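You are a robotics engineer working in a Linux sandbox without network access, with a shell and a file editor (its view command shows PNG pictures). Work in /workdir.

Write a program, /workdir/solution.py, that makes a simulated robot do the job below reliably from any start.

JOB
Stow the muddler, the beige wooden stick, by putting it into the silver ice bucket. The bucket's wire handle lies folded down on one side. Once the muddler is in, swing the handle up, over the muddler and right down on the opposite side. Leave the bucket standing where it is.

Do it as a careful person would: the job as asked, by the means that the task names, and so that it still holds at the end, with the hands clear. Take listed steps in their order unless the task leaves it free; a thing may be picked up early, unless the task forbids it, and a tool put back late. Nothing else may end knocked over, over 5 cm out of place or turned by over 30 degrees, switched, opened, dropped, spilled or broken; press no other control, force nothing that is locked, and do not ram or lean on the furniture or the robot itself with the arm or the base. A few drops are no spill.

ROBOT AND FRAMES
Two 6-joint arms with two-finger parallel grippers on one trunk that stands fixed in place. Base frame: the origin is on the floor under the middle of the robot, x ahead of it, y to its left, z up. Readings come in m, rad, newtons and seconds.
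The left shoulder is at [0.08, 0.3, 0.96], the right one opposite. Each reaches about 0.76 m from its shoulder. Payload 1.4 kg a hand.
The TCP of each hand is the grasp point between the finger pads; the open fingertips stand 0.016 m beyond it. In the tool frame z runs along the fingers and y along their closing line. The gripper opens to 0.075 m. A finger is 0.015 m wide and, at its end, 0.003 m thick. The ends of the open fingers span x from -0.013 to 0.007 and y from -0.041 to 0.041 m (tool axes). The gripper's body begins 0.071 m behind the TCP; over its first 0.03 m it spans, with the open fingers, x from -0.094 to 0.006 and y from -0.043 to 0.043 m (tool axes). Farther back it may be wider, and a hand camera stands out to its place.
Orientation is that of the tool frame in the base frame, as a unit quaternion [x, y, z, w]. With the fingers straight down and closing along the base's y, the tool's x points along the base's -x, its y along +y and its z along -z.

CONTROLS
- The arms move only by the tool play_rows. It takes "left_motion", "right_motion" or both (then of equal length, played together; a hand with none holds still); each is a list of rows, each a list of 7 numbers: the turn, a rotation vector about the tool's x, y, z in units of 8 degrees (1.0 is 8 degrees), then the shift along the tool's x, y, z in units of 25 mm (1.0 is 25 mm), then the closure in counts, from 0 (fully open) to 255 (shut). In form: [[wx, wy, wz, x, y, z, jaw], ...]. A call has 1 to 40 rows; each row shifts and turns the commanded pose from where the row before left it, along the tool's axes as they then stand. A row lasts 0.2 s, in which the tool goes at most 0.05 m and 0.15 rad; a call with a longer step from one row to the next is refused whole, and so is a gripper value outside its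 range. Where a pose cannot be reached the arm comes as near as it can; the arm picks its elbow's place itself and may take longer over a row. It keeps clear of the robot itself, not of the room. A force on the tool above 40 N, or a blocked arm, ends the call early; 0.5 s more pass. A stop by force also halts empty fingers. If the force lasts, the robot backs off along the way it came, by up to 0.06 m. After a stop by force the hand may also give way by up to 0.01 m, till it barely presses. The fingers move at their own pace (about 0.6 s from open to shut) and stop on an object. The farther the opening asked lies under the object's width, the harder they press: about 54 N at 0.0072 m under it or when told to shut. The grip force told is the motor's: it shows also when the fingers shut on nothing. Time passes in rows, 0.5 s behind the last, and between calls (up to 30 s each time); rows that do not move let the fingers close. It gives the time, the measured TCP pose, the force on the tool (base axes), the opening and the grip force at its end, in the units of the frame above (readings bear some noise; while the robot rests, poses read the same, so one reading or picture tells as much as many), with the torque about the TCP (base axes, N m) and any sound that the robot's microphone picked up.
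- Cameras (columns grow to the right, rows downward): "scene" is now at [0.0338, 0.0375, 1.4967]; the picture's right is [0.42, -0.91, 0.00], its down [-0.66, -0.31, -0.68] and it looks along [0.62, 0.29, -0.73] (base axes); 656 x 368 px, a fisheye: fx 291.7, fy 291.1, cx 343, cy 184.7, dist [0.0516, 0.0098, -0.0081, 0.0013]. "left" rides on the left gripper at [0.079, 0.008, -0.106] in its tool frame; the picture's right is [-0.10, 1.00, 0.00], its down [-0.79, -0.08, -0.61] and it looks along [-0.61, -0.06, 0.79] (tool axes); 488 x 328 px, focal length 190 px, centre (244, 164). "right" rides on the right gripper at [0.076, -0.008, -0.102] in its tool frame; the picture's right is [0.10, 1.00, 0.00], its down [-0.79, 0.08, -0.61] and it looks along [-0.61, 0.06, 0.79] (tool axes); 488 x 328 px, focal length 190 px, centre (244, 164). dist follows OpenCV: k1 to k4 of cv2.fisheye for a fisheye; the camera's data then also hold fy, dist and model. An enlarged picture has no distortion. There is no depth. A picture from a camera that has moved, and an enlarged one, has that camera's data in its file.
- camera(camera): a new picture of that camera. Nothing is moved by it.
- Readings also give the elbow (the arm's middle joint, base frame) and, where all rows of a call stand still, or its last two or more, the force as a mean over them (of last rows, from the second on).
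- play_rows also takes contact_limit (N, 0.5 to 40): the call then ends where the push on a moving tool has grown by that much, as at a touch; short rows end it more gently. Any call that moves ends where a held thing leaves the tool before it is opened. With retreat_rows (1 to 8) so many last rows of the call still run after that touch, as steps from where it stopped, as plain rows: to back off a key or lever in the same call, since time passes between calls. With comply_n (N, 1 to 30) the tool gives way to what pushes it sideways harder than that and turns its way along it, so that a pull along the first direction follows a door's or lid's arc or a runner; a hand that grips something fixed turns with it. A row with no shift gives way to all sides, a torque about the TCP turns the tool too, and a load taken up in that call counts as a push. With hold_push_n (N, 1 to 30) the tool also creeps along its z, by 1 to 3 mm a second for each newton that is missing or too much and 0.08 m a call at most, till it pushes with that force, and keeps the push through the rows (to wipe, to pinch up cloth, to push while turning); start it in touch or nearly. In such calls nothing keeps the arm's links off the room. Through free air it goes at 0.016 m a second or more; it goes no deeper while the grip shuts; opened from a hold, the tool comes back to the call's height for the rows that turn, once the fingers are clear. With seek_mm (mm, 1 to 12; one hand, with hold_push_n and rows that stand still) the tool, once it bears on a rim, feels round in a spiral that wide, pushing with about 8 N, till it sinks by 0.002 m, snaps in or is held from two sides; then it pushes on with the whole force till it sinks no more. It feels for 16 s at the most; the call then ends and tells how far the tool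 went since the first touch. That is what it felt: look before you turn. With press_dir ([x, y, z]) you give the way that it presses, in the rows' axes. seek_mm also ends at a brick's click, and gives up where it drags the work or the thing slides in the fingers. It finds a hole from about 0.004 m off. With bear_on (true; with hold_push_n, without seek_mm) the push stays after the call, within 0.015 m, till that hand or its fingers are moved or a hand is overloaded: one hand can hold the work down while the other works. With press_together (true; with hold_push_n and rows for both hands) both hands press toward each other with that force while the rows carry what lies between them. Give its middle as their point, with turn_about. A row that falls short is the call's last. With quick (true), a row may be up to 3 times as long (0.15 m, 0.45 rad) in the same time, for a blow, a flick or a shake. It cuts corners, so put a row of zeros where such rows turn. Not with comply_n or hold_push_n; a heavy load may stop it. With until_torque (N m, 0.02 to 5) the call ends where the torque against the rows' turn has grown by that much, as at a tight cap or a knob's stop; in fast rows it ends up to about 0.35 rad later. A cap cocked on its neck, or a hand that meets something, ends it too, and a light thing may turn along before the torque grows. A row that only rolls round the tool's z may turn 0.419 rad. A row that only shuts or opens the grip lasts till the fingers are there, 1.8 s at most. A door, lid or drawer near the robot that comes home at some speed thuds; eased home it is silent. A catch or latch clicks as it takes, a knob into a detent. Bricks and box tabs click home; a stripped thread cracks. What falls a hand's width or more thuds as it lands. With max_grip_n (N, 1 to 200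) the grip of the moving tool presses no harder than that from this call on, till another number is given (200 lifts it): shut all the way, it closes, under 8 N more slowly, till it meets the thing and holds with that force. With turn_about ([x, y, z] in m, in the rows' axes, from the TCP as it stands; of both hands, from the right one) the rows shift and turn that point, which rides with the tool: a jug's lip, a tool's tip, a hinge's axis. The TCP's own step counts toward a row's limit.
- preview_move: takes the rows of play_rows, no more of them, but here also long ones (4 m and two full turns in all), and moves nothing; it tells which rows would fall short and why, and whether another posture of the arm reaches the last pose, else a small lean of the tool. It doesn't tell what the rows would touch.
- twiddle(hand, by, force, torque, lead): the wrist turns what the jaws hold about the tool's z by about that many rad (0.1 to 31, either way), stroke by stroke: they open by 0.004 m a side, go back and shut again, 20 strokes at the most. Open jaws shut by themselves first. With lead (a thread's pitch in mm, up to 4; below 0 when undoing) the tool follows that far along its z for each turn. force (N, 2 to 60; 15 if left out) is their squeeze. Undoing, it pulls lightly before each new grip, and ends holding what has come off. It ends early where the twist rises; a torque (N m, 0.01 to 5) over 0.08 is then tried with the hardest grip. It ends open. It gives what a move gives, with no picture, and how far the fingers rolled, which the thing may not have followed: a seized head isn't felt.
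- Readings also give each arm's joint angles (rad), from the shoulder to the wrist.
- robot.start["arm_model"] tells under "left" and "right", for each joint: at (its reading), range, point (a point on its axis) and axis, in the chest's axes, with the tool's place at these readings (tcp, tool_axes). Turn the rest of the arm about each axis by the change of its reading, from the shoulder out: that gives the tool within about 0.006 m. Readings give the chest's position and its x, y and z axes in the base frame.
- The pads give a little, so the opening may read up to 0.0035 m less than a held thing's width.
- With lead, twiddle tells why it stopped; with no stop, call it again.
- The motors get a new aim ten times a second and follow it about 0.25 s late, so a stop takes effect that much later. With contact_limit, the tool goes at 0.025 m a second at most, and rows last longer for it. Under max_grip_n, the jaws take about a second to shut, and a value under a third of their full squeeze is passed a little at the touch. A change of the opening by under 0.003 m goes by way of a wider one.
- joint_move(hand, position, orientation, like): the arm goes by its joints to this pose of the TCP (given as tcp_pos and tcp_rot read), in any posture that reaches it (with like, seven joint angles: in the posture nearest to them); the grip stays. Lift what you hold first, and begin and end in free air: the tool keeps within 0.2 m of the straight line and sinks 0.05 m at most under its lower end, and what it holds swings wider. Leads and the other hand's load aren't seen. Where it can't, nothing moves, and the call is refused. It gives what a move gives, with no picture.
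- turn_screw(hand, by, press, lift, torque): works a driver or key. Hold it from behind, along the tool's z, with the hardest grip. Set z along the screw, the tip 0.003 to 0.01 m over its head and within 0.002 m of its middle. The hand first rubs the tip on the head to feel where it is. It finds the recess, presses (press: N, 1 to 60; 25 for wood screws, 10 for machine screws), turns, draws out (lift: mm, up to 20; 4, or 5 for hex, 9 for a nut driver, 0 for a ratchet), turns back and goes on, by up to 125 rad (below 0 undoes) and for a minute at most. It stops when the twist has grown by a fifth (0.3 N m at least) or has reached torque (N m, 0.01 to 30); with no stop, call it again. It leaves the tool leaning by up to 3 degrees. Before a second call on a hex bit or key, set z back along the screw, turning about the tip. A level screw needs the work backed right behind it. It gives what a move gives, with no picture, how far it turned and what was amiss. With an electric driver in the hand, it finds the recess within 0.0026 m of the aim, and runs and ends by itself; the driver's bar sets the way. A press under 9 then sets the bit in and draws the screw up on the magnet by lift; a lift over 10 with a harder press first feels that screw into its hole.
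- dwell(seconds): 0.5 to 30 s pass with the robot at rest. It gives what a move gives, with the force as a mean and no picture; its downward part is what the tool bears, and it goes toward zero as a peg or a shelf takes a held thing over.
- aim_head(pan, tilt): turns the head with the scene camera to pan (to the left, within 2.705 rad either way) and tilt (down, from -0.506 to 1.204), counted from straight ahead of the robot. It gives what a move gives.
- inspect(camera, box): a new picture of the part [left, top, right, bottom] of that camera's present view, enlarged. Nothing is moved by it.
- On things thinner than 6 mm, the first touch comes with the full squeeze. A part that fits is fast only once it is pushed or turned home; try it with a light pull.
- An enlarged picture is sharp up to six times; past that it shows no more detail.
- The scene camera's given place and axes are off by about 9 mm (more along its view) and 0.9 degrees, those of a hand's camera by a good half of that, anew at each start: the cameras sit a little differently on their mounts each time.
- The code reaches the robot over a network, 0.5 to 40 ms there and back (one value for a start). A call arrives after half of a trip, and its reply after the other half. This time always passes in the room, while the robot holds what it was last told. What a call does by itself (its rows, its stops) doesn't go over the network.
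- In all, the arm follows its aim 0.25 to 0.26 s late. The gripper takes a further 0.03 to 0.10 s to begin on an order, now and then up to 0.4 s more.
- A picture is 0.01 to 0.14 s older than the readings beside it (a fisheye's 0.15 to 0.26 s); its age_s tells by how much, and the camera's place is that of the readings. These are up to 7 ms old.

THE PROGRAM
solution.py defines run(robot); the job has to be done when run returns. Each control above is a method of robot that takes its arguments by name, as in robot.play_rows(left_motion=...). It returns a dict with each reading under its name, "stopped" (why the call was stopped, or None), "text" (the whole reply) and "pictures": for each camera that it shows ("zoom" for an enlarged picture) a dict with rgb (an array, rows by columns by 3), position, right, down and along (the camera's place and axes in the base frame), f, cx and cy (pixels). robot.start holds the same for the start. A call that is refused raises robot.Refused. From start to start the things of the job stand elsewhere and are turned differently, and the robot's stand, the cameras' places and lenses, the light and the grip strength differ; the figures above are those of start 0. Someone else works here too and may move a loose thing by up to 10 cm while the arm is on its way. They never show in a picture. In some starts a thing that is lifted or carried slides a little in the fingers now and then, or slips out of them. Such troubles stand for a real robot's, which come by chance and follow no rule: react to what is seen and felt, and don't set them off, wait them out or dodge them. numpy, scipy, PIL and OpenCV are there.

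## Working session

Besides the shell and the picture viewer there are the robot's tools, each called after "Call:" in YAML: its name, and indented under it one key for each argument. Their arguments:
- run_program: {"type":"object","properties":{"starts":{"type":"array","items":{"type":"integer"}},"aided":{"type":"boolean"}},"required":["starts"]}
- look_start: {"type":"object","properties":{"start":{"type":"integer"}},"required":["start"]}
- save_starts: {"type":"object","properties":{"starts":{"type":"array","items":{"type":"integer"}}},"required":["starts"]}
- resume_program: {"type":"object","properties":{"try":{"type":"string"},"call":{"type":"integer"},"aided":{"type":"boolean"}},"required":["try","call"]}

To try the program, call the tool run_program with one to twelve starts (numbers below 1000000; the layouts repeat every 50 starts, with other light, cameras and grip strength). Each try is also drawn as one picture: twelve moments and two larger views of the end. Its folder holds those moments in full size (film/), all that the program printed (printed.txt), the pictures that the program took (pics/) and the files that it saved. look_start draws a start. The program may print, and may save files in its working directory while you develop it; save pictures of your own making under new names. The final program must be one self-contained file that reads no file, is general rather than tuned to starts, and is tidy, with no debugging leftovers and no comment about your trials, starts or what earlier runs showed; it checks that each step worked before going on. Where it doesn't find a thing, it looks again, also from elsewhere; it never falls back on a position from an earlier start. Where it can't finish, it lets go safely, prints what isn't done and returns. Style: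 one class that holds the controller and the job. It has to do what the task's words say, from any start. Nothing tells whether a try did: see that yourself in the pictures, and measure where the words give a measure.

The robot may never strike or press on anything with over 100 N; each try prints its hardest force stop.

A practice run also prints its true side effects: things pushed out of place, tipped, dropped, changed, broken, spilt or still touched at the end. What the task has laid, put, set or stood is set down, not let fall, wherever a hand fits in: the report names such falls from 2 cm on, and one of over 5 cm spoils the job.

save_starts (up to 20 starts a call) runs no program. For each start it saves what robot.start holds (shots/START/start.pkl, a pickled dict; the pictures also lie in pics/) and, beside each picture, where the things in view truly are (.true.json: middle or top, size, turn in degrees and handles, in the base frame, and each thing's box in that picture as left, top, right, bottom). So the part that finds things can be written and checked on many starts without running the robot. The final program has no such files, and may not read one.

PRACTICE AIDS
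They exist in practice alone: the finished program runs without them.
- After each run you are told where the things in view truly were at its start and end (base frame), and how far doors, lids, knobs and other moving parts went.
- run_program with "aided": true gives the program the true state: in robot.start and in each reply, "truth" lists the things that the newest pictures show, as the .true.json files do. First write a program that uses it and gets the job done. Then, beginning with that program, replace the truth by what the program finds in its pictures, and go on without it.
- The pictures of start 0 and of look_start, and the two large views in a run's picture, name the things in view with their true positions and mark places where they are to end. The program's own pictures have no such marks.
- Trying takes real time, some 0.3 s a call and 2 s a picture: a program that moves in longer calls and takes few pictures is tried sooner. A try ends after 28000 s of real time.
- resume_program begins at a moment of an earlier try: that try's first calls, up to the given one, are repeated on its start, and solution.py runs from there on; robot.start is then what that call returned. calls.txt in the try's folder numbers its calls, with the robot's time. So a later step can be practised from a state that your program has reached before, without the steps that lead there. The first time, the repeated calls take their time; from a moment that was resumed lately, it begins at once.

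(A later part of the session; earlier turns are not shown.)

```bash
cd /workdir && ls && cat mk.sh && wc -l src/*.py && cat src/a_head.py
```

```text
__pycache__
brief.py
cal.py
exp.py
fits.pkl
free.pkl
free.py
grav.py
job.py
kal.py
kin.py
lagfit.py
lagsim.py
look13.py
look13b.py
mk.sh
mont.py
mot.py
o.png
o.txt
o1.txt
o2.txt
off.py
ov.py
pics
plan.py
plan2.py
plan3.py
rec.py
runs
shots
solution.py
src
src_v1
src_v2
start0
summ.py
t.py
vis.py
#!/bin/bash
cd /workdir
if [ "$1" = final ]; then cat src/a_head.py src/b_ctl.py src/c_job.py > solution.py; else cat src/a_head.py src/b_ctl.py src/c_job.py src/d_dbg.py $1 > solution.py; fi
cat src/a_head.py src/b_ctl.py src/c_job.py > job.py
python3 -m py_compile solution.py
  498 src/a_head.py
  358 src/b_ctl.py
  416 src/c_job.py
  104 src/d_dbg.py
   34 src/x_pick.py
   12 src/x_rel.py
 1422 total
"""Stows the muddler in the ice bucket, then swings the bucket's wire handle over to the other side.

The right hand lifts the muddler and passes it to the left, which holds it by one end and leans it
into the bucket. A fingertip then raises the handle, and a light pinch carries it over and down.
"""
from contextlib import suppress

import cv2
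import numpy as np
from scipy import ndimage
from scipy.spatial.transform import Rotation

UP = np.array([0.0, 0.0, 1.0])
SIDE = {"left": 1, "right": -1}
OTHER = {"left": "right", "right": "left"}

# The arm: link lengths, joint ranges, and how far friction makes each joint trail its command.
UPPER, FORE, WRIST, HAND, OFFSET, BEND = 0.264, 0.2523, 0.074, 0.1663, 0.044, np.radians(13.76)
LOW = np.array([-2.5, -1.536, BEND + 0.32, -1.536, -1.536, -2.059])
HIGH = np.array([2.5, 2.059, 3.054, 1.536, 1.536, 2.059])
LAG = np.array([0.004, 0.012, 0.008, 0.009, 0.006, 0.005])

# How far the joint readings and a hand camera's depth may be off, and where each arm's estimates are kept.
BIAS_SPREAD, DEPTH_SPREAD = np.array([0.012, 0.013, 0.014, 0.035, 0.03, 0.045]), 0.004
FIRST_STATE = {"left": 0, "right": 7}

# The gripper, in tool axes. FINGER_END is the outline of a finger's end, y counted from its pad.
OPEN, TIP = 0.075, 0.016
LENS, TO_TIPS = np.array([0.079, 0.0, -0.106]), np.array([-0.543, 0.0, 0.84])
FINGER_END = np.array([[0.006, 0, TIP], [0.006, 0.0028, TIP], [-0.005, 0, TIP],
                       [-0.045, 0, -0.025], [0.007, 0, -0.025], [0.007, 0.0125, -0.025]])
FINGER_ROOT = np.array([[-0.045, 0, -0.025], [0.007, 0, -0.025], [0.007, 0.014, -0.025],
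                        [0.007, 0.025, -0.045], [0.007, 0.025, -0.085], [0.007, 0, -0.085],
                        [-0.094, 0, -0.06]])

# The things. Heights of the bucket's parts count from the handle's hinge.
COUNTER, HINGE, GLASSWARE_BEHIND_EDGE, GLASSWARE_TOP = 0.82, 0.99, 0.27, 0.92
RIM_RADIUS, RIM_TOP, BASE_RADIUS, BASE, WALL_SLOPE = 0.092, 0.0195, 0.0797, -0.168, 0.05
WIRE_RADIUS, FOLDED = 0.101, np.radians(93)
LENGTH = 0.205
PROFILE = np.array([[0, 0.013], [0.002, 0.0141], [0.011, 0.014], [0.036, 0.0102],
                    [0.112, 0.0085], [0.195, 0.0113], [LENGTH, 0.007]])

# How the work is done. The muddler's foot goes near the far wall, so that its top stays under the handle.
PICK_GAP, END_HOLD = 0.048, 0.022
FOOT_OUT, OVER_ICE, ON_FLOOR = 0.06, 0.868, 0.826
SWING = np.radians([103, 93, 82, 73, 64, 55, 48, 32, 16, 0, -15, -30, -42, -52, -60, -68])
PINCH_AT = np.radians(49)


# ------------------------------------------------------------------------------------ geometry

def dot(a, b):
    return np.sum(a * b, axis=-1)


def norm(v):
    return np.linalg.norm(v, axis=-1)


def unit(v):
    return v / (norm(v)[..., None] + 1e-12)


def level(azimuth):
    """The level unit vector of an azimuth."""
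    return np.stack([np.cos(azimuth), np.sin(azimuth), np.zeros(np.shape(azimuth))], -1)


def turned(a, b, angle):
    """Vector a turned by an angle toward b, which is square to it."""
    return a * np.cos(angle)[..., None] + b * np.sin(angle)[..., None]


def axes_from(x, z):
    return np.stack([x, np.cross(z, x), z], -1)


def pointing(yaw, pitch, roll):
    """Tool axes by pitch below level; at roll 0 the hand camera is underneath."""
    z, x = turned(level(yaw), -UP, pitch), turned(-UP, -level(yaw), pitch)
    return axes_from(turned(x, np.cross(z, x), roll), z)


def around(axis, spin):
    """Axes whose z is the given one, spun about it from the lie in which x is nearest to down."""
    x = unit(axis * axis[..., 2:] - UP)
    return axes_from(turned(x, np.cross(axis, x), spin), axis)


def held_as(slant):
    """Tool axes, in the axes of a stick that points that far from the fingers toward the camera."""
    zero = np.zeros(np.shape(slant))
    return axes_from(np.stack([np.cos(slant), zero, np.sin(slant)], -1),
                     np.stack([-np.sin(slant), zero, np.cos(slant)], -1))


def combinations(*ranges):
    return [values.ravel() for values in np.meshgrid(*ranges, indexing="ij")]


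def degrees(first, last, step):
    return np.radians(np.arange(first, last + 0.1, step))


def carried(position, axes, points):
    """Points given in tool axes, in the base frame, for one pose or many."""
    return position[..., None, :] + points @ np.swapaxes(axes, -1, -2)


def forward(hand, joints):
    """TCP, tool axes and the places of elbow and wrist joints."""
    base, shoulder, elbow, pitch, yaw, roll = np.moveaxis(joints, -1, 0)
    ahead, total = level(base), shoulder + elbow + pitch
    at_elbow = [0.06, 0.3 * SIDE[hand], 0.96] + 0.02 * ahead + UPPER * turned(UP, ahead, shoulder)
    at_pitch = at_elbow + FORE * turned(UP, ahead, shoulder + elbow - BEND)
    at_yaw = at_pitch + WRIST * turned(UP, ahead, total)
    z, x = turned(turned(UP, ahead, total), np.cross(UP, ahead), yaw), turned(ahead, -UP, total)
    x = turned(x, np.cross(z, x), roll)
    return at_yaw + HAND * z + OFFSET * x, axes_from(x, z), (at_elbow, at_pitch, at_yaw)


def inverse(hand, position, axes):
    """Joints for a pose; out of reach, the elbow comes out straighter than its range allows."""
    x, z = axes[..., 0], axes[..., 2]
    wrist = position - HAND * z - OFFSET * x - [0.06, 0.3 * SIDE[hand], 0.96]
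    base = np.arctan2(wrist[..., 1], wrist[..., 0])
    ahead = level(base)
    yaw = np.arcsin(np.clip(dot(z, np.cross(UP, ahead)), -1, 1))
    total = (np.arctan2(dot(z, ahead), z[..., 2]) + np.pi / 2) % (2 * np.pi) - np.pi / 2
    out, up = dot(wrist, ahead) - 0.02 - WRIST * np.sin(total), wrist[..., 2] - WRIST * np.cos(total)
    bend = np.arccos(np.clip((out**2 + up**2 - UPPER**2 - FORE**2) / (2 * UPPER * FORE), -1, 1))
    shoulder = np.arctan2(out, up) - np.arctan2(FORE * np.sin(bend), UPPER + FORE * np.cos(bend))
    unrolled = turned(ahead, -UP, total)
    roll = np.arctan2(dot(np.cross(unrolled, x), z), dot(unrolled, x))
    return np.stack(np.broadcast_arrays(base, shoulder, bend + BEND, total - shoulder - bend - BEND,
                                        yaw, roll), -1)


def hand_points(gap):
    """Points that outline a hand with its camera, in tool axes; the first four are the fingertips."""
    points = [(x, side * (gap / 2 + 0.002), TIP) for x in (-0.005, 0.006) for side in (-1, 1)]
    for z, flank, thickness in ((0.004, -0.016, 0.006), (-0.012, -0.032, 0.009), (-0.033, -0.055, 0.018),
                                (-0.05, -0.08, 0.024), (-0.07, -0.094, 0.024)):
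        points += [(x, side * (gap / 2 + thickness), z) for side in (-1, 1)
                   for x in np.linspace(flank, 0.007, int(-flank / 0.025) + 2)]
    points += [(x, y, z) for x in (-0.094, -0.06, -0.027, 0.007) for y in (-0.044, 0, 0.044)
               for z in (-0.072, -0.1)]
    points += [(x - OFFSET, y, z) for x, y, _ in 0.03 * level(degrees(0, 300, 60)) for z in (-0.13, -0.17)]
    points += [(x, 0, -0.113) for x in (0.02, 0.04, 0.06)]
    points += [(0.086 + x, y, z - 0.115) for x, z, _ in 0.016 * level(degrees(0, 270, 90))
               for y in (-0.018, 0.018)]
    return np.array(points)


def stick_points(stick):
    middle, axis = stick
    return middle + np.linspace(-0.095, 0.095, 11)[:, None] * axis


def nearest(points, others):
    """The distance from each point to the nearest of the others."""
    squares = dot(points, points)[..., None] - 2 * points @ np.swapaxes(others, -1, -2)
    return np.sqrt(np.maximum((squares + dot(others, others)[..., None, :]).min(-1), 0))


def wire_points(side, tilt, along):
    """Points of the handle from the hinge's middle, and its direction there; tilt 0 is upright."""
    hinge, apex = np.cross(UP, level(side)), turned(UP, level(side), tilt)
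    return WIRE_RADIUS * turned(apex, hinge, along), turned(hinge, -apex, along)


def pick_pose(stick, end, station, slant, tilt):
    """The hand astride the lying muddler, its lower finger close by and down at the counter."""
    free = np.multiply.outer(end, stick[1])
    frame = around(free, tilt + np.pi * (slant > 0))
    axes, rising = frame @ held_as(slant), frame[..., 0] * np.sign(frame[..., 2:, 0])
    position = stick[0] + free * station[..., None]
    lowest = carried(position, axes, hand_points(PICK_GAP)[:12])[..., 2].min(-1) - (stick[0][2] - 0.013)
    return position - rising * (lowest / rising[..., 2])[..., None], axes, rising


def end_pose(stick, end, slant, spin):
    """The hand that pinches one end of the muddler."""
    free = stick[1] * end[..., None]
    return stick[0] + free * (LENGTH / 2 - END_HOLD), around(-free, spin) @ held_as(slant)


def entry_pose(hold, share, azimuth, spin, first_lean, last_lean):
    """The hand, from the hinge's middle, a share of the way on which it leans the muddler into the bucket."""
    middle, axis = hold
    axis = axis * np.sign(middle @ axis)
    down = turned(-UP, level(azimuth), first_lean + (last_lean - first_lean) * share)
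    axes = around(down, spin) @ around(axis, np.array(0.0)).T
    foot = level(azimuth) * np.interp(share, [0, 0.8], [-0.03, FOOT_OUT])[..., None]
    foot = foot + UP * (np.interp(share, [0, 0.8, 1], [HINGE + 0.055, OVER_ICE, ON_FLOOR]) - HINGE)[..., None]
    return foot - axes @ (middle + axis * LENGTH / 2), axes


def handle_gap(tilt):
    return np.interp(tilt, np.radians([50, 80]), [0.012, 0.06]) * (tilt > PINCH_AT)


def handle_pose(side, along, flip, tilt, roll, skew):
    """The hand, from the hinge's middle, with the wire on its lower fingertip or, later, in its pinch.

    roll turns it about the wire from pointing at the hinge's middle, skew about its closing line.
    """
    below = np.maximum(tilt - FOLDED, 0)
    point, tangent = wire_points(side, tilt - below, along)
    inward, onward = -unit(point), turned(-level(side), UP, tilt - below)
    fingers, closing = turned(inward, -onward, roll), turned(onward, inward, roll)
    z = turned(fingers, tangent, skew)
    x = flip * np.cross(closing, z)
    corner = TIP * z + x * (0.0005 + 0.0055 * np.clip(3 * dot(x, fingers), -1, 1))[..., None] - 0.0055 * fingers
    deeper = np.interp(tilt, np.radians([55, 73]), [1, 0])[..., None]
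    wire = corner + deeper * (0.002 * z - 0.004 * x - corner)
    wire = wire - closing * np.maximum(handle_gap(tilt) / 2 - 0.002, 0)[..., None]
    return point - wire - UP * (WIRE_RADIUS * below)[..., None], axes_from(x, z)


# -------------------------------------------------------------------------------------- vision

def project(picture, points):
    x, y, z = (dot(points - picture["position"], picture[name]) for name in ("right", "down", "along"))
    scale = 1 / np.maximum(z, 1e-3)
    if "dist" in picture:
        off_axis = np.hypot(x, y) + 1e-9
        angle = np.arctan2(off_axis, z)
        scale = angle * np.polyval([*picture["dist"][::-1], 1], angle**2) / off_axis
    return np.stack([picture["cx"] + picture["f"] * x * scale,
                     picture["cy"] + picture.get("fy", picture["f"]) * y * scale], -1)


def rays(picture, pixels):
    x = (pixels[:, :1] - picture["cx"]) / picture["f"]
    y = (pixels[:, 1:] - picture["cy"]) / picture.get("fy", picture["f"])
    z = 1.0
    if "dist" in picture:
        angle = bent = np.hypot(x, y) + 1e-9
        for _ in range(8):
            angle = bent / np.polyval([*picture["dist"][::-1], 1], angle**2)
        z = bent / np.tan(angle)
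    return unit(x * picture["right"] + y * picture["down"] + z * picture["along"])


def sample(image, pixels):
    return ndimage.map_coordinates(image, [pixels[..., 1] - 0.5, pixels[..., 0] - 0.5], order=1, cval=np.nan)


def brightness(picture):
    """Log brightness, blank where the camera's own gripper is in the way."""
    grey = picture["rgb"].astype(np.float32).mean(-1)
    image = np.log(ndimage.gaussian_filter(grey, 0.6) + 0.25 * np.percentile(grey, 90) + 1)
    return np.where(picture.get("gripper", False), np.nan, image)


def white_point(picture):
    """The camera's colour cast, from a picture that is mostly counter."""
    colours = ndimage.uniform_filter(picture["rgb"].astype(np.float32), (5, 5, 1)).reshape(-1, 3)
    colours = colours[colours.max(1) < 245]
    colours = colours[colours.mean(1) >= np.percentile(colours.mean(1), 65)]
    return np.median(colours / colours.mean(1, keepdims=True), 0)


def best_offsets(response, steps, width):
    """For each row the place and height of its highest peak, nearer ones preferred."""
    response = np.nan_to_num(response)
    at = np.clip((response * np.exp(-0.5 * (steps / width)**2)).argmax(1), 1, len(steps) - 2)
    before, peak, after = (response[np.arange(len(at)), at + k] for k in (-1, 0, 1))
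    fine = np.clip(0.5 * (after - before) / np.maximum(2 * peak - before - after, 1e-6), -1, 1)
    return steps[at] + fine * (steps[1] - steps[0]), np.where((before > 0) & (after > 0), peak, 0)


def fingertip_shift(picture, position, axes, gap):
    """How far the hand camera is from its given place, judged by the fingertips; None if unclear."""
    image, corner = brightness(picture), np.array([30, 16])
    tips, pixels = [], []
    for side in (-1, 1):
        finger = carried(position, axes, (FINGER_END + [0, gap / 2 + 0.001, 0]) * [1, side, 1])
        outline = project(picture, finger)
        outline = np.round((outline - outline[0] + corner - 0.5) * 16).astype(np.int32)
        pattern = cv2.fillConvexPoly(np.full((64, 60), 255, np.uint8), cv2.convexHull(outline), 0, cv2.LINE_AA, 4)
        match = cv2.matchTemplate(image.astype(np.float32), pattern.astype(np.float32), cv2.TM_CCOEFF_NORMED)
        _, likeness, _, at = cv2.minMaxLoc(match)
        if likeness < 0.8:
            return None
        tips.append(finger[0])
        pixels.append(at + corner)
    sight = rays(picture, np.array(pixels, float))
    across = np.eye(3) - sight[:, :, None] * sight[:, None]
    lens = np.linalg.solve(across.sum(0), np.einsum("nij,nj->i", across, tips))
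    miss = norm(np.einsum("nij,nj->ni", across, tips - lens)).max()
    shift = (lens - picture["position"]) @ axes
    return shift if miss < 0.002 and norm(shift) < 0.025 else None


def rim_outline(eye, count):
    """The rim's points and their normals, which lead from the dark inside to the bright outside."""
    out = level(np.arange(count) * 2 * np.pi / count)
    points = RIM_RADIUS * out + RIM_TOP * UP
    return points, unit(np.cross(points - eye, np.cross(UP, out)))


def wall_outline(eye):
    """Points and normals of the wall's two sides and of the base's near edge."""
    cone = BASE_RADIUS + WALL_SLOPE * (eye[2] - BASE)
    if norm(eye[:2]) < cone + 0.03:
        return np.zeros((0, 3)), np.zeros((0, 3))
    facing, half = np.arctan2(eye[1], eye[0]), np.arccos(cone / norm(eye[:2]))
    side, rise = combinations([-1, 1], np.linspace(0.01, 0.13, 14))
    out, near = level(facing + side * half), level(facing + np.linspace(-0.85, 0.85, 20) * half)
    wall = out * (BASE_RADIUS + WALL_SLOPE * rise)[:, None] + UP * (BASE + rise)[:, None]
    base = near * BASE_RADIUS + UP * BASE
    return np.vstack([wall, base]), np.vstack([out, unit(np.cross(base - eye, np.cross(UP, near)))])


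def behind_bucket(eye, points):
    way = points + np.linspace(0.003, 0.2, 50)[:, None, None] * unit(eye - points)
    height = way[..., 2]
    return ((height < RIM_TOP + 0.002) & (norm(way[..., :2]) < np.where(height > 0.006, 0.096, 0.089))).any(0)


def likeliest_bucket(picture, centres):
    """Of many places for the hinge's middle, the one whose rim shows the most contrast."""
    image = brightness(picture)
    points, normals = rim_outline(picture["position"] - centres.mean(0), 48)
    inside, outside = (sample(image, project(picture, centres[:, None] + points + way * normals))
                       for way in (-0.004, 0.004))
    return centres[np.clip(np.nan_to_num(outside - inside), -0.3, 0.45).mean(1).argmax()]


def fit_bucket(picture, expected, spread, start, side=None):
    """Fits rim, wall and folded handle to the picture's edges.

    Gives the shift and turn from the expected place, their covariance and the rim's share that fits.
    """
    image, change, prior = brightness(picture), np.r_[start - expected, 0, 0, 0], np.linalg.inv(spread)
    coarse = 6 if picture["f"] < 400 else 12
    for width in np.r_[np.geomspace(coarse, 1.5, 6), 1.5, 1.5]:
        centre, tilt = expected + change[:3], Rotation.from_rotvec(change[3:]).as_matrix()
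        eye = (picture["position"] - centre) @ tilt
        parts = [rim_outline(eye, 120), wall_outline(eye)]
        if side is not None:
            wire, direction = wire_points(side, FOLDED, degrees(-78, 78, 3))
            shown = ~behind_bucket(eye, wire)
            parts.append((wire[shown], unit(np.cross(wire - eye, direction))[shown]))
        kind = np.concatenate([np.full(len(part[0]), k) for k, part in enumerate(parts)])
        points, normals = (np.vstack(column) @ tilt.T for column in zip(*parts))
        pixel = norm(centre + points - picture["position"]) / picture["f"]
        steps = np.arange(-round(2 * width + 7), round(2 * width + 7) + 0.1, 0.5)
        across = (centre + points)[:, None] + normals[:, None] * (pixel[:, None] * steps)[..., None]
        cuts = sample(image, project(picture, across))
        response = np.roll(cuts, -2, 1) - np.roll(cuts, 2, 1)
        response[kind == 1] = 3 * np.abs(response[kind == 1])
        for i in np.flatnonzero(kind == 2):
            half = round(0.004 / pixel[i] + 2)
            core = ndimage.uniform_filter1d(np.nan_to_num(cuts[i], nan=9), half | 1)
            response[i] = np.minimum(np.roll(cuts[i], half), np.roll(cuts[i], -half)) - core
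        response[:, np.abs(steps) > 2 * width] = 0
        offsets, strength = best_offsets(response, steps, width)
        trust = np.clip(strength / 0.25, 0, 1) * np.where(kind == 0, 1, 0.6)
        slopes, step = np.hstack([normals, np.cross(points, normals)]) / pixel[:, None], np.zeros(6)
        for _ in range(4):
            weights = trust / (1 + ((offsets - slopes @ step) / (0.45 * width))**2) / 3
            information = slopes.T @ (slopes * weights[:, None]) + prior
            step = np.linalg.solve(information, slopes.T @ (weights * offsets) - prior @ change)
        change += step
    shown = (kind == 0) & np.isfinite(cuts[:, len(steps) // 2])
    fitting = shown & (trust > 0.15) & (np.abs(offsets - slopes @ step) < 1.2)
    return change, np.linalg.inv(information), fitting.sum() / max(shown.sum(), 50)


def wire_evidence(picture, centre, turn):
    """For every second degree around the bucket: 1 where folded wire shows, -1 where none does."""
    out, tilt = level(degrees(0, 358, 2)), Rotation.from_rotvec(turn).as_matrix()
    eye, points = (picture["position"] - centre) @ tilt, WIRE_RADIUS * out - 0.003 * UP
    normals = unit(np.cross(points - eye, np.cross(UP, out)))
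    across = points[:, None] + normals[:, None] * np.linspace(-0.004, 0.004, 17)[:, None]
    cuts = sample(brightness(picture), project(picture, centre + across @ tilt.T))
    roughness = np.abs(cuts[:, :-4] + cuts[:, 4:] - 2 * cuts[:, 2:-2]).mean(1)
    return np.where(behind_bucket(eye, points), 0, np.nan_to_num(np.clip(roughness / 0.06 - 1, -1, 1)))


def handle_side(evidence):
    """The azimuth of the half circle that best matches the evidence of wire, and the agreement."""
    azimuths = degrees(0, 358, 2)
    inside = np.clip(np.cos(azimuths[:, None] - azimuths) * 15 + 0.5, -1, 1)
    agreement = inside @ evidence / (np.abs(evidence).sum() + 1e-9)
    best = agreement > agreement.max() - 0.01
    return np.angle(np.exp(1j * azimuths[best]).sum()), agreement.max()


def counter_edge(picture, bucket):
    """How far ahead the counter begins, found where its bright slab meets the dark cabinet."""
    x, y = np.meshgrid(bucket[0] + np.arange(-0.3, 0, 0.003), np.linspace(-0.3, 0.3, 60))
    pixels = project(picture, np.stack([x, y, np.full(x.shape, COUNTER - 0.035)], -1))
    profile = np.median(np.nan_to_num(sample(picture["rgb"].mean(-1), pixels)), 0)
    return x[0, 3 + np.argmax(profile[6:] - profile[:-6])]


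def wood_patches(picture):
    """Numbered patches of the colour of wood, and an image of how warm each pixel's colour is."""
    colours = ndimage.gaussian_filter(picture["rgb"] / picture["white"], (0.7, 0.7, 0))
    red, green, blue = np.moveaxis(colours, -1, 0)
    hue = (green - blue) / np.maximum(red - blue, 1)
    wood = ((red - blue) / (red + 12) > 0.3) & (hue > 0.3) & (hue < 0.8)
    return ndimage.label(ndimage.binary_opening(wood))[0], red - blue


def patch_outline(patch, warmth):
    """The edge of the patches to a fraction of a pixel."""
    found = [np.zeros((0, 2))]
    for contour in cv2.findContours(patch.astype(np.uint8), cv2.RETR_EXTERNAL, cv2.CHAIN_APPROX_NONE)[0]:
        edge = ndimage.gaussian_filter1d(contour[:, 0] + 0.5, 1.5, axis=0, mode="wrap")
        normals = unit(np.roll(edge, -1, 0) - np.roll(edge, 1, 0))[:, ::-1] * [-1, 1]
        steps = np.arange(-4, 4.1, 0.5)
        cuts = sample(warmth, edge[:, None] + normals[:, None] * steps[:, None])
        offsets, strength = best_offsets(cuts[:, :-2] - cuts[:, 2:], steps[1:-1], 3)
        found.append((edge + normals * offsets[:, None])[strength > 0])
    return np.vstack(found)


def misses(eye, sight, middle, axis):
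    """The angle by which each ray passes the muddler's surface; below 0 where it goes through."""
    offset = eye - middle + axis * LENGTH / 2
    along, toward = (sight @ axis)[:, None], (sight @ offset)[:, None]

    def distance(depth):
        station = offset @ axis + depth * along
        radius = np.sqrt(np.maximum(offset @ offset + 2 * depth * toward + depth**2 - station**2, 0))
        return np.maximum(radius - np.interp(station, *PROFILE.T), np.maximum(-station, station - LENGTH))

    span = norm(stick_points((middle, axis)) - eye)
    depths, step = np.linspace(span.min() - 0.03, span.max() + 0.03, 60, retstep=True)
    depth = depths[distance(depths).argmin(1)]
    return distance(depth[:, None] + np.linspace(-step, step, 15)).min(1) / depth


def fit_stick(picture, stick, spread, reach):
    """Fits the muddler (middle, axis from head to tail) to the wood within reach of that guess.

    spread is the guess's uncertainty in place, heading and slope. Gives it with the share that fits.
    """
    labels, warmth = wood_patches(picture)
    near, guess = np.zeros(labels.shape, np.uint8), stick_points(stick)
    for pixel, depth in zip(project(picture, guess), norm(guess - picture["position"])):
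        cv2.circle(near, tuple(np.clip(pixel, -9999, 9999).astype(int)), int(picture["f"] * reach / depth), 1, -1)
    sizes, overlaps = np.bincount(labels.ravel()), np.bincount(labels.ravel(), near.ravel())
    overlaps[0] = 0
    wanted = (overlaps > max(30, 0.04 * overlaps.max())) & (overlaps > 0.3 * sizes)
    edge = patch_outline(wanted[labels], warmth)
    blocked = np.zeros(labels.shape) + picture.get("gripper", 0)
    blocked[:3] = blocked[-3:] = blocked[:, :3] = blocked[:, -3:] = 1
    edge = edge[sample(blocked, edge) == 0]
    if len(edge) < 40:
        return stick, 0.0
    sight = rays(picture, edge[::max(1, len(edge) // 150)])
    sideways = unit(np.cross(stick[1], UP + [0.01, 0.02, 0]))
    upward = np.cross(sideways, stick[1])

    def placed(change):
        return stick[0] + change[:3], unit(stick[1] + change[3] * sideways + change[4] * upward)

    def off_axis(change):
        middle, axis = placed(change)
        return sight @ unit(np.cross(middle - picture["position"], axis)) * picture["f"]

    def off_surface(change):
        return misses(picture["position"], sight, *placed(change)) * picture["f"]

    prior, fits = 1 / np.array([spread[0]] * 3 + list(spread[1:]))**2, []
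    for centring_steps in (0, 3):
        change = np.zeros(5)
        for number, width in enumerate(np.geomspace(0.2 * picture["f"], 1, 18)):
            errors = off_axis if number < centring_steps else off_surface
            error = errors(change)
            slopes = np.stack([(errors(change + h) - error) / h.sum() for h in np.diag([3e-4] * 3 + [3e-3] * 2)], 1)
            weights = 1 / ((1 + (error / width)**2) * max(0.3 * width, 2))**2
            change -= np.linalg.solve(slopes.T @ (slopes * weights[:, None]) + np.diag(prior),
                                      slopes.T @ (weights * error) + prior * change)
        fits.append((placed(change), float(np.mean(np.abs(off_surface(change)) < 1))))
    return max(fits, key=lambda fit: fit[1])


def lying_sticks(picture):
    """Long narrow patches of wood, taken to lie on the counter, the likeliest first."""
    labels, found = wood_patches(picture)[0], []
    for number in np.flatnonzero(np.bincount(labels.ravel()) > 40)[1:]:
        sight = rays(picture, np.argwhere(labels == number)[:, ::-1] + 0.5)
        if sight[:, 2].max() > -0.2:
            continue
        points = picture["position"] + sight * (COUNTER + 0.013 - picture["position"][2]) / sight[:, 2:]
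        axes = np.linalg.svd(points - points.mean(0), full_matrices=False)[2]
        length, width, _ = np.ptp(points @ axes.T, axis=0)
        if 0.09 < length < 0.28 and width < 0.05 and norm(points.mean(0)[:2]) < 1.1:
            found.append((abs(length - LENGTH), (points.mean(0), axes[0])))
    return [stick for _, stick in sorted(found, key=lambda entry: entry[0])]
```

```bash
cd /workdir && cat src/b_ctl.py
```

```text
class MuddlerJob:
    """Controls the two arms and does the job."""

    def __init__(self, robot):
        self.robot, self.reading = robot, robot.start
        self.troubles = RuntimeError, robot.Refused
        # For each arm: the pose last sent, the joints meant by it, and what was added for friction and sag.
        self.sent, self.aim, self.lead, self.trim = {}, {}, {}, {}
        self.rebase()
        self.gap = {hand: OPEN for hand in SIDE}
        self.held = {}                                  # hand: the muddler in its tool axes
        self.lens_shift = {hand: np.zeros(3) for hand in SIDE}
        self.white = {}
        # Learnt from looks at the bucket: each arm's joint errors and lens depth, then the bucket's place.
        self.state = np.zeros(16)
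        self.spread = np.diag(np.r_[BIAS_SPREAD, DEPTH_SPREAD, BIAS_SPREAD, DEPTH_SPREAD, 0, 0]**2)
        self.bias = {hand: self.state[first:first + 6] for hand, first in FIRST_STATE.items()}
        self.looked_from = {}
        self.edge = None                                # how far ahead the counter begins
        self.side = None                                # azimuth at which the handle lies folded at first
        self.lifted = False                             # whether the handle has been taken from that side
        self.setbacks = 0
        self.random = np.random.default_rng(0)

    # ---------------------------------------------------------------------------------- state

    @property
    def bucket(self):
        """The middle of the handle's hinge."""
        return np.r_[self.state[-2:], HINGE]

    def read_pose(self, hand):
        turn = Rotation.from_quat(self.reading[hand + "_tcp_rot"])
        return np.array(self.reading[hand + "_tcp_pos"]), turn.as_matrix()

    def joints(self, hand):
        return inverse(hand, *self.read_pose(hand)) + self.bias[hand]

    def pose(self, hand):
        return forward(hand, self.joints(hand))[:2]

    def aimed(self, hand):
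        return forward(hand, self.aim[hand] + self.bias[hand])[:2]

    def holding(self, hand):
        return 0.011 < self.reading[hand + "_finger_gap"] < 0.034

    def held_stick(self, hand):
        (position, axes), (middle, axis) = self.pose(hand), self.held[hand]
        return position + axes @ middle, axes @ axis

    def note_hold(self, hand, stick):
        position, axes = self.pose(hand)
        self.held[hand] = (stick[0] - position) @ axes, stick[1] @ axes

    # ---------------------------------------------------------------------- reach and clearance

    def margin(self, hand, joints):
        """How far the joints are from the ends of their ranges."""
        joints = joints - self.bias[hand]
        return np.minimum(joints - LOW, HIGH - joints).min(-1)

    def off_things(self, points, folded=True):
        """Distance from the bucket's wall and folded handle, the row of glassware and the trunk."""
        radius, height = norm((points - self.bucket)[..., :2]), points[..., 2] - HINGE
        up = np.clip(height, BASE, RIM_TOP - 0.003)
        glassware = (self.edge or np.inf) + GLASSWARE_BEHIND_EDGE
        distances = [np.hypot(radius - BASE_RADIUS - WALL_SLOPE * (up - BASE), height - up) - 0.004,
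                     np.maximum(glassware - points[..., 0], points[..., 2] - GLASSWARE_TOP), points[..., 0] - 0.16]
        if folded:
            distances.append(np.hypot(radius - WIRE_RADIUS + 0.004, height + 0.002) - 0.006)
        return np.min(distances, 0)

    def body(self, hand, joints, gap, hold=None):
        """Points of the hand, what it holds and the forearm, and the thickness around each."""
        position, axes, (elbow, pitch, yaw) = forward(hand, joints)
        local = hand_points(gap)
        thickness = np.clip((TIP - local[:, 2]) * 0.1, 0, 0.008)
        if hold is not None:
            local, thickness = np.vstack([local, stick_points(hold)]), np.r_[thickness, [0.014] * 11]
        arm = np.stack([yaw] + [pitch + (elbow - pitch) * share for share in (0, 0.2, 0.4)], -2)
        return np.concatenate([carried(position, axes, local), arm], -2), np.r_[thickness, [0.045] * 4]

    def room(self, hand, joints):
        """Clearance of a travelling arm from everything, the counter and the other arm included."""
        points, thickness = self.body(hand, joints, self.reading[hand + "_finger_gap"], self.held.get(hand))
        other = OTHER[hand]
        others, bulk = self.body(other, self.joints(other), self.reading[other + "_finger_gap"], self.held.get(other))
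        distance = np.minimum(self.off_things(points), points[..., 2] - COUNTER - 0.015)
        for group in (bulk < 0.02, bulk >= 0.02):
            distance = np.minimum(distance, nearest(points, others[group]) - bulk[group].max())
        return (distance - thickness).min(-1)

    # --------------------------------------------------------------------------------- motion

    def rebase(self):
        """Takes the measured poses for the commanded ones, as the robot does after a stop."""
        for hand in SIDE:
            self.sent[hand] = self.read_pose(hand)
            self.aim[hand] = inverse(hand, *self.sent[hand])
            self.lead[hand], self.trim[hand] = np.zeros((2, 6))

    def play(self, hand, rows, **options):
        """Plays rows; raises if they are cut short or the muddler is lost."""
        try:
            self.reading = self.robot.play_rows(**{hand + "_motion": rows}, **options)
            trouble = self.reading["stopped"] or "out of reach" in self.reading["text"] and "out of reach"
        except self.robot.Refused as refusal:
            trouble = f"refused ({refusal})"
        if trouble:
            self.rebase()
        for holder in list(self.held):
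            if not self.holding(holder):
                del self.held[holder]
                trouble = "the muddler slipped out of the fingers"
        if trouble:
            raise RuntimeError(f"a move of the {hand} arm failed: {trouble}")

    def grip(self, hand, gap, force=200):
        self.gap[hand] = gap
        self.play(hand, [[0.0] * 6 + [255 * (1 - gap / OPEN)]] * (6 if gap == 0 else 2), max_grip_n=force)

    def follow(self, hand, path, speed=1.0, gaps=None):
        """Goes smoothly through a list of joints, leading each joint by what its friction holds back."""
        path = np.vstack([self.aim[hand], np.clip(path - self.bias[hand], LOW, HIGH)])
        gaps = np.full(len(path), self.gap[hand]) if gaps is None else np.r_[self.gap[hand], gaps]
        position, axes, _ = forward(hand, path)
        turn = Rotation.from_matrix(np.swapaxes(axes[:-1], 1, 2) @ axes[1:]).magnitude()
        swing = np.abs(np.diff(path, axis=0)).max(1)
        times = np.max([norm(np.diff(position, axis=0)) / 0.15, turn / 0.45, swing / 0.45], 0)
        times = np.r_[0, np.cumsum(times + 1e-6)] / speed
        share = np.linspace(0, 1, int(1.5 * times[-1] / 0.2) + 4)[1:]
        moments = share**2 * (3 - 2 * share) * times[-1]
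        steps = np.stack([np.interp(moments, times, column) for column in (*path.T, gaps)], 1)
        rows, anchor = [], path[0].copy()
        for *joints, gap in steps:
            moved = np.abs(joints - anchor) > 0.0015
            self.lead[hand] = np.where(moved, np.sign(joints - anchor) * LAG, self.lead[hand])
            anchor = np.where(moved, joints, anchor)
            if abs(gap - self.gap[hand]) >= 0.004:
                self.gap[hand] = float(gap)
            (old, old_axes), new = self.sent[hand], forward(hand, joints + self.lead[hand] + self.trim[hand])[:2]
            turn = Rotation.from_matrix(old_axes.T @ new[1]).as_rotvec() / np.radians(8)
            rows.append([*turn.tolist(), *((new[0] - old) @ old_axes / 0.025).tolist(),
                         255 * (1 - self.gap[hand] / OPEN)])
            self.sent[hand] = new
        self.aim[hand] = path[-1]
        for first in range(0, len(rows), 40):
            self.play(hand, rows[first:first + 40])
        if self.aimed(hand)[0][2] > COUNTER + 0.025:
            error = np.clip(path[-1] - inverse(hand, *self.read_pose(hand)), -0.015, 0.015)
            self.trim[hand] += 0.5 * error * (np.abs(path[-1] - path[0]) > 0.02)

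    def slide(self, hand, position, axes=None, speed=0.4, gap=None):
        """Moves the tool in a straight line, changing the opening on the way if one is given."""
        start, start_axes = self.aimed(hand)
        share = np.linspace(0, 1, 13)[1:, None]
        turn = np.zeros(3) if axes is None else Rotation.from_matrix(start_axes.T @ axes).as_rotvec()
        axes = start_axes @ Rotation.from_rotvec(share * turn).as_matrix()
        path = inverse(hand, start + share * (position - start), axes)
        if self.margin(hand, path).min() < -0.2:
            raise RuntimeError(f"the {hand} arm cannot reach")
        gaps = None if gap is None else self.gap[hand] + share[:, 0] * (gap - self.gap[hand])
        self.follow(hand, path, speed, gaps)

    def back_off(self, hand, distance, speed=0.4):
        """Draws the hand back along its fingers, as far as the arm allows."""
        position, axes = self.pose(hand)
        path = inverse(hand, position - np.linspace(0, distance, 13)[:, None] * axes[:, 2], axes)
        self.follow(hand, path[self.margin(hand, path) > -0.1], speed)

    def travel(self, hand, goal, speed=1.0):
        """Goes to the goal joints on a curve that keeps clear of things, a load over the counter."""
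        start, share = self.aim[hand] + self.bias[hand], np.linspace(0, 1, 25)[:, None]
        straight, bend, scatter = start + share * (goal - start), np.zeros((2, 6)), 0.5
        bulges = np.hstack([share * (1 - share)**2, share**2 * (1 - share)]) * 6.75
        needed = min(0.008, self.room(hand, np.array([start, goal])).min() - 0.003)
        for turn in range(14):
            trials = bend + self.random.normal(0, scatter, (40, 2, 6)) * np.linspace(0, 1, 40)[:, None, None]
            paths = straight + bulges @ (trials if turn else trials[:1])
            room, margin = self.room(hand, paths), self.margin(hand, paths)
            cost = norm(np.diff(paths, axis=1)).sum(1) + (np.maximum(0.03 - room, 0)**2).sum(1) * 1000
            cost += np.maximum(0.05 - margin, 0).sum(1) * 10
            if hand in self.held:
                position, axes, _ = forward(hand, paths)
                cost += np.maximum(self.edge + 0.07 - (position + axes @ self.held[hand][0])[..., 0], 0).sum(1) * 2
            best = cost.argmin()
            bend, scatter = trials[best], max(scatter * 0.8, 0.12)
            clear = room[best].min() >= needed and margin[best, 1:-1].min() > -0.02
            if clear and (turn >= 6 or turn == 0 and room[0].min() > 0.03 and hand not in self.held):
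                return self.follow(hand, paths[best, 1:], speed)
        raise RuntimeError(f"no free way for the {hand} arm")

    def park(self, hand, further=0.0):
        """Goes where the arm hides nothing of the work and its fingertips show against the counter."""
        axes = pointing(np.array(0.0), np.radians(70), np.array(0.0))
        self.travel(hand, inverse(hand, np.array([0.44, (0.43 + further) * SIDE[hand], 1.0]), axes))

    # --------------------------------------------------------------------------------- seeing

    def look(self, camera, box=None):
        """A picture, or an enlarged part; a hand's comes with its true place and a mask of the gripper."""
        if box is None:
            picture = dict(self.robot.camera(camera=camera)["pictures"][camera])
        else:
            picture = dict(self.robot.inspect(camera=camera, box=[int(edge) for edge in box])["pictures"]["zoom"])
        if camera not in self.white:
            self.white[camera] = white_point(picture)
        picture["white"] = self.white[camera]
        if camera in SIDE:
            (read, read_axes), (position, axes) = self.read_pose(camera), self.pose(camera)
            shift = self.lens_shift[camera] + TO_TIPS * self.state[FIRST_STATE[camera] + 6]
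            picture["position"] = position + axes @ ((picture["position"] - read) @ read_axes + shift)
            for name in ("right", "down", "along"):
                picture[name] = axes @ (picture[name] @ read_axes)
            mask, pad = np.zeros(picture["rgb"].shape[:2], np.uint8), [0, self.reading[camera + "_finger_gap"] / 2, 0]
            palm = np.array([[0.007, y, z] for y in (0, 0.05) for z in (-0.056, -0.085)] + [[-0.094, 0, -0.06]])
            for part in (FINGER_END + pad, FINGER_ROOT + pad, palm):
                for side in (-1, 1):
                    outline = project(picture, carried(position, axes, part * [1, side, 1]))
                    cv2.fillConvexPoly(mask, cv2.convexHull(np.round(outline).astype(np.int32)), 1)
            picture["gripper"] = ndimage.binary_dilation(mask, iterations=3)
        return picture

    def look_closer(self, overview, point, radius):
        """An enlarged scene picture around a point."""
        pixel, size = project(overview, point), overview["rgb"].shape[1::-1]
        half = radius * overview["f"] / norm(point - overview["position"])
        return self.look("scene", [*np.maximum(pixel - half, 0), *np.minimum(pixel + half, size)])

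    def overviews(self):
        """Scene pictures, each with the head turned another way."""
        for pan, tilt in ((0.0, 0.85), (-0.4, 0.8), (0.4, 0.8), (0.0, 1.1)):
            self.reading = self.robot.aim_head(pan=pan, tilt=tilt)
            yield self.look("scene")

    def calibrate_lens(self, hand):
        """Finds where the hand camera sits by looking at its own fingertips."""
        for further in (0.0, -0.06, 0.05):
            self.park(hand, further)
            self.look(hand)
            picture = self.look(hand, [164, 100, 324, 208])
            del picture["gripper"]
            shift = fingertip_shift(picture, *self.pose(hand), self.reading[hand + "_finger_gap"])
            if shift is not None:
                self.lens_shift[hand] = shift
                return

    def find_bucket(self):
        """Finds the bucket and the counter's edge with the head camera; gives the evidence of folded wire."""
        x, y = combinations(np.arange(0.4, 0.82, 0.006), np.arange(-0.3, 0.42, 0.006))
        for overview in self.overviews():
            centre = likeliest_bucket(overview, np.stack([x, y, np.full(len(x), HINGE)], 1))
            picture = self.look_closer(overview, centre - 0.05 * UP, 0.165)
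            change, _, share = fit_bucket(picture, centre, np.diag([0.015**2] * 6), centre)
            if share < 0.5:
                continue
            centre = centre + change[:3]
            if norm(centre[:2] - self.state[-2:]) > 0.045:
                self.state[-2:] = centre[:2]
                self.spread[-2:] = self.spread[:, -2:] = 0
                self.spread[-2:, -2:] = 0.012**2 * np.eye(2)
            self.edge = self.edge or counter_edge(overview, centre)
            return wire_evidence(picture, centre, change[3:])
        raise RuntimeError("the ice bucket is not to be seen")

    def sight_bucket(self, hand):
        """Looks at the bucket with a hand camera and corrects its place and that arm's joint errors.

        Gives the evidence of folded wire, or None if the bucket isn't recognised.
        """
        picture, joints, own = self.look(hand), self.joints(hand), FIRST_STATE[hand] + np.arange(6)
        self.spread[own, own] += 0.001**2 + 0.003**2 * np.abs(joints - self.looked_from.get(hand, joints))
        self.spread[-2:, -2:] += 0.0007**2 * np.eye(2)
        position, axes, _ = forward(hand, joints)
        moved, moved_axes, _ = forward(hand, joints + 1e-5 * np.eye(6))
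        turns = Rotation.from_matrix(moved_axes @ axes.T).as_rotvec()
        effect = np.zeros((6, len(self.state)))
        effect[:, own] = -np.hstack([moved - position + np.cross(turns, self.bucket - position), turns]).T / 1e-5
        effect[:3, own[-1] + 1], effect[:2, -2:] = -axes @ TO_TIPS, np.eye(2)
        best = (0, None)
        for width, joint_doubt, needed, enough in ((0, 0, 0.6, 0.25), (0.03, 0.01, 0.7, 0), (0.12, 0, 0.85, 0)):
            offsets = [np.arange(-extent, extent + 1e-6, 0.005) for extent in (width, width, min(width, 0.02))]
            start = likeliest_bucket(picture, self.bucket + np.stack(combinations(*offsets), 1))
            prior = self.spread.copy()
            prior[own, own] += joint_doubt**2
            prior[-2:, -2:] += (0.4 * width)**2 * np.eye(2)
            spread = effect @ prior @ effect.T + np.diag([0.0012**2] * 3 + [0.01**2] * 3)
            change, left, share = fit_bucket(picture, self.bucket, spread, start, self.side)
            if share - needed > best[0]:
                best = share - needed, (prior, spread, change, left)
            if best[0] > enough:
                break
        else:
            return None
        prior, spread, change, left = best[1]
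        evidence = wire_evidence(picture, self.bucket + change[:3], change[3:])
        gain = prior @ effect.T @ np.linalg.inv(spread)
        self.state += gain @ change
        self.spread = prior - gain @ (spread - left) @ gain.T
        self.looked_from[hand] = joints
        return evidence

    def check_bucket(self, hand):
        """Makes sure that the bucket stands where it is expected, by the head if the hand sees too little."""
        expected, (position, axes) = self.bucket, self.pose(hand)
        if (position + axes @ LENS)[2] < HINGE + RIM_TOP + 0.015 or self.sight_bucket(hand) is None:
            self.find_bucket()
        if norm(self.bucket - expected) > 0.02:
            raise RuntimeError("the bucket is not where it was")

    def viewpoints(self, hand):
        """Postures in which the hand camera looks down at the bucket's opening."""
        *turns, distance = combinations(degrees(-90, 90, 10), degrees(10, 80, 10), degrees(-180, 170, 10), [0.2, 0.25, 0.3])
        axes = pointing(*turns)
        sight = axes @ [-0.26, 0, 0.97]
        joints = inverse(hand, self.bucket - axes @ LENS - sight * distance[:, None], axes)
        joints = joints[(self.margin(hand, joints) > 0.12) & (sight[:, 2] < -0.45)]
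        return joints[self.room(hand, joints) > 0.03]

    def survey(self, hand, looks):
        """Looks at the bucket in postures that differ as much as they can; gives the evidence of wire."""
        done, evidence = [self.joints(hand)], []
        for _ in range(looks + 2):
            joints = self.viewpoints(hand)
            apart = nearest(joints, np.array(done))
            done.append(joints[apart.argmin() if len(done) == 1 else apart.argmax()])
            self.travel(hand, done[-1])
            evidence += [seen for seen in [self.sight_bucket(hand)] if seen is not None]
            if len(evidence) == looks:
                return sum(evidence)
        raise RuntimeError(f"the {hand} hand's camera does not find the bucket")

    def find_muddler(self):
        """The muddler on the counter, by the head camera; None if it isn't there."""
        for overview in self.overviews():
            for middle, axis in lying_sticks(overview)[:2]:
                if norm((middle - self.bucket)[:2]) < 0.06:
                    continue
                picture = self.look_closer(overview, middle, 0.16)
                fits = [fit_stick(picture, (middle, way * axis), (0.012, 0.2, 0.03), 0.03) for way in (1, -1)]
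                (middle, axis), share = max(fits, key=lambda fit: fit[1])
                if share > 0.5:
                    return np.r_[middle[:2], COUNTER + 0.013], unit(axis * [1, 1, 0])
        return None

    def sight_stick(self, hand, stick, spread, reach):
        """The muddler as a hand camera sees it, if it is near the guess; else None."""
        stick, share = fit_stick(self.look(hand), stick, spread, reach)
        return stick if share > 0.5 else None

    def check_hold(self, hand):
        """Sees how the muddler now lies in the fingers."""
        stick = self.sight_stick(hand, self.held_stick(hand), (0.006, 0.12, 0.12), 0.035)
        if stick is not None:
            self.note_hold(hand, stick)
```

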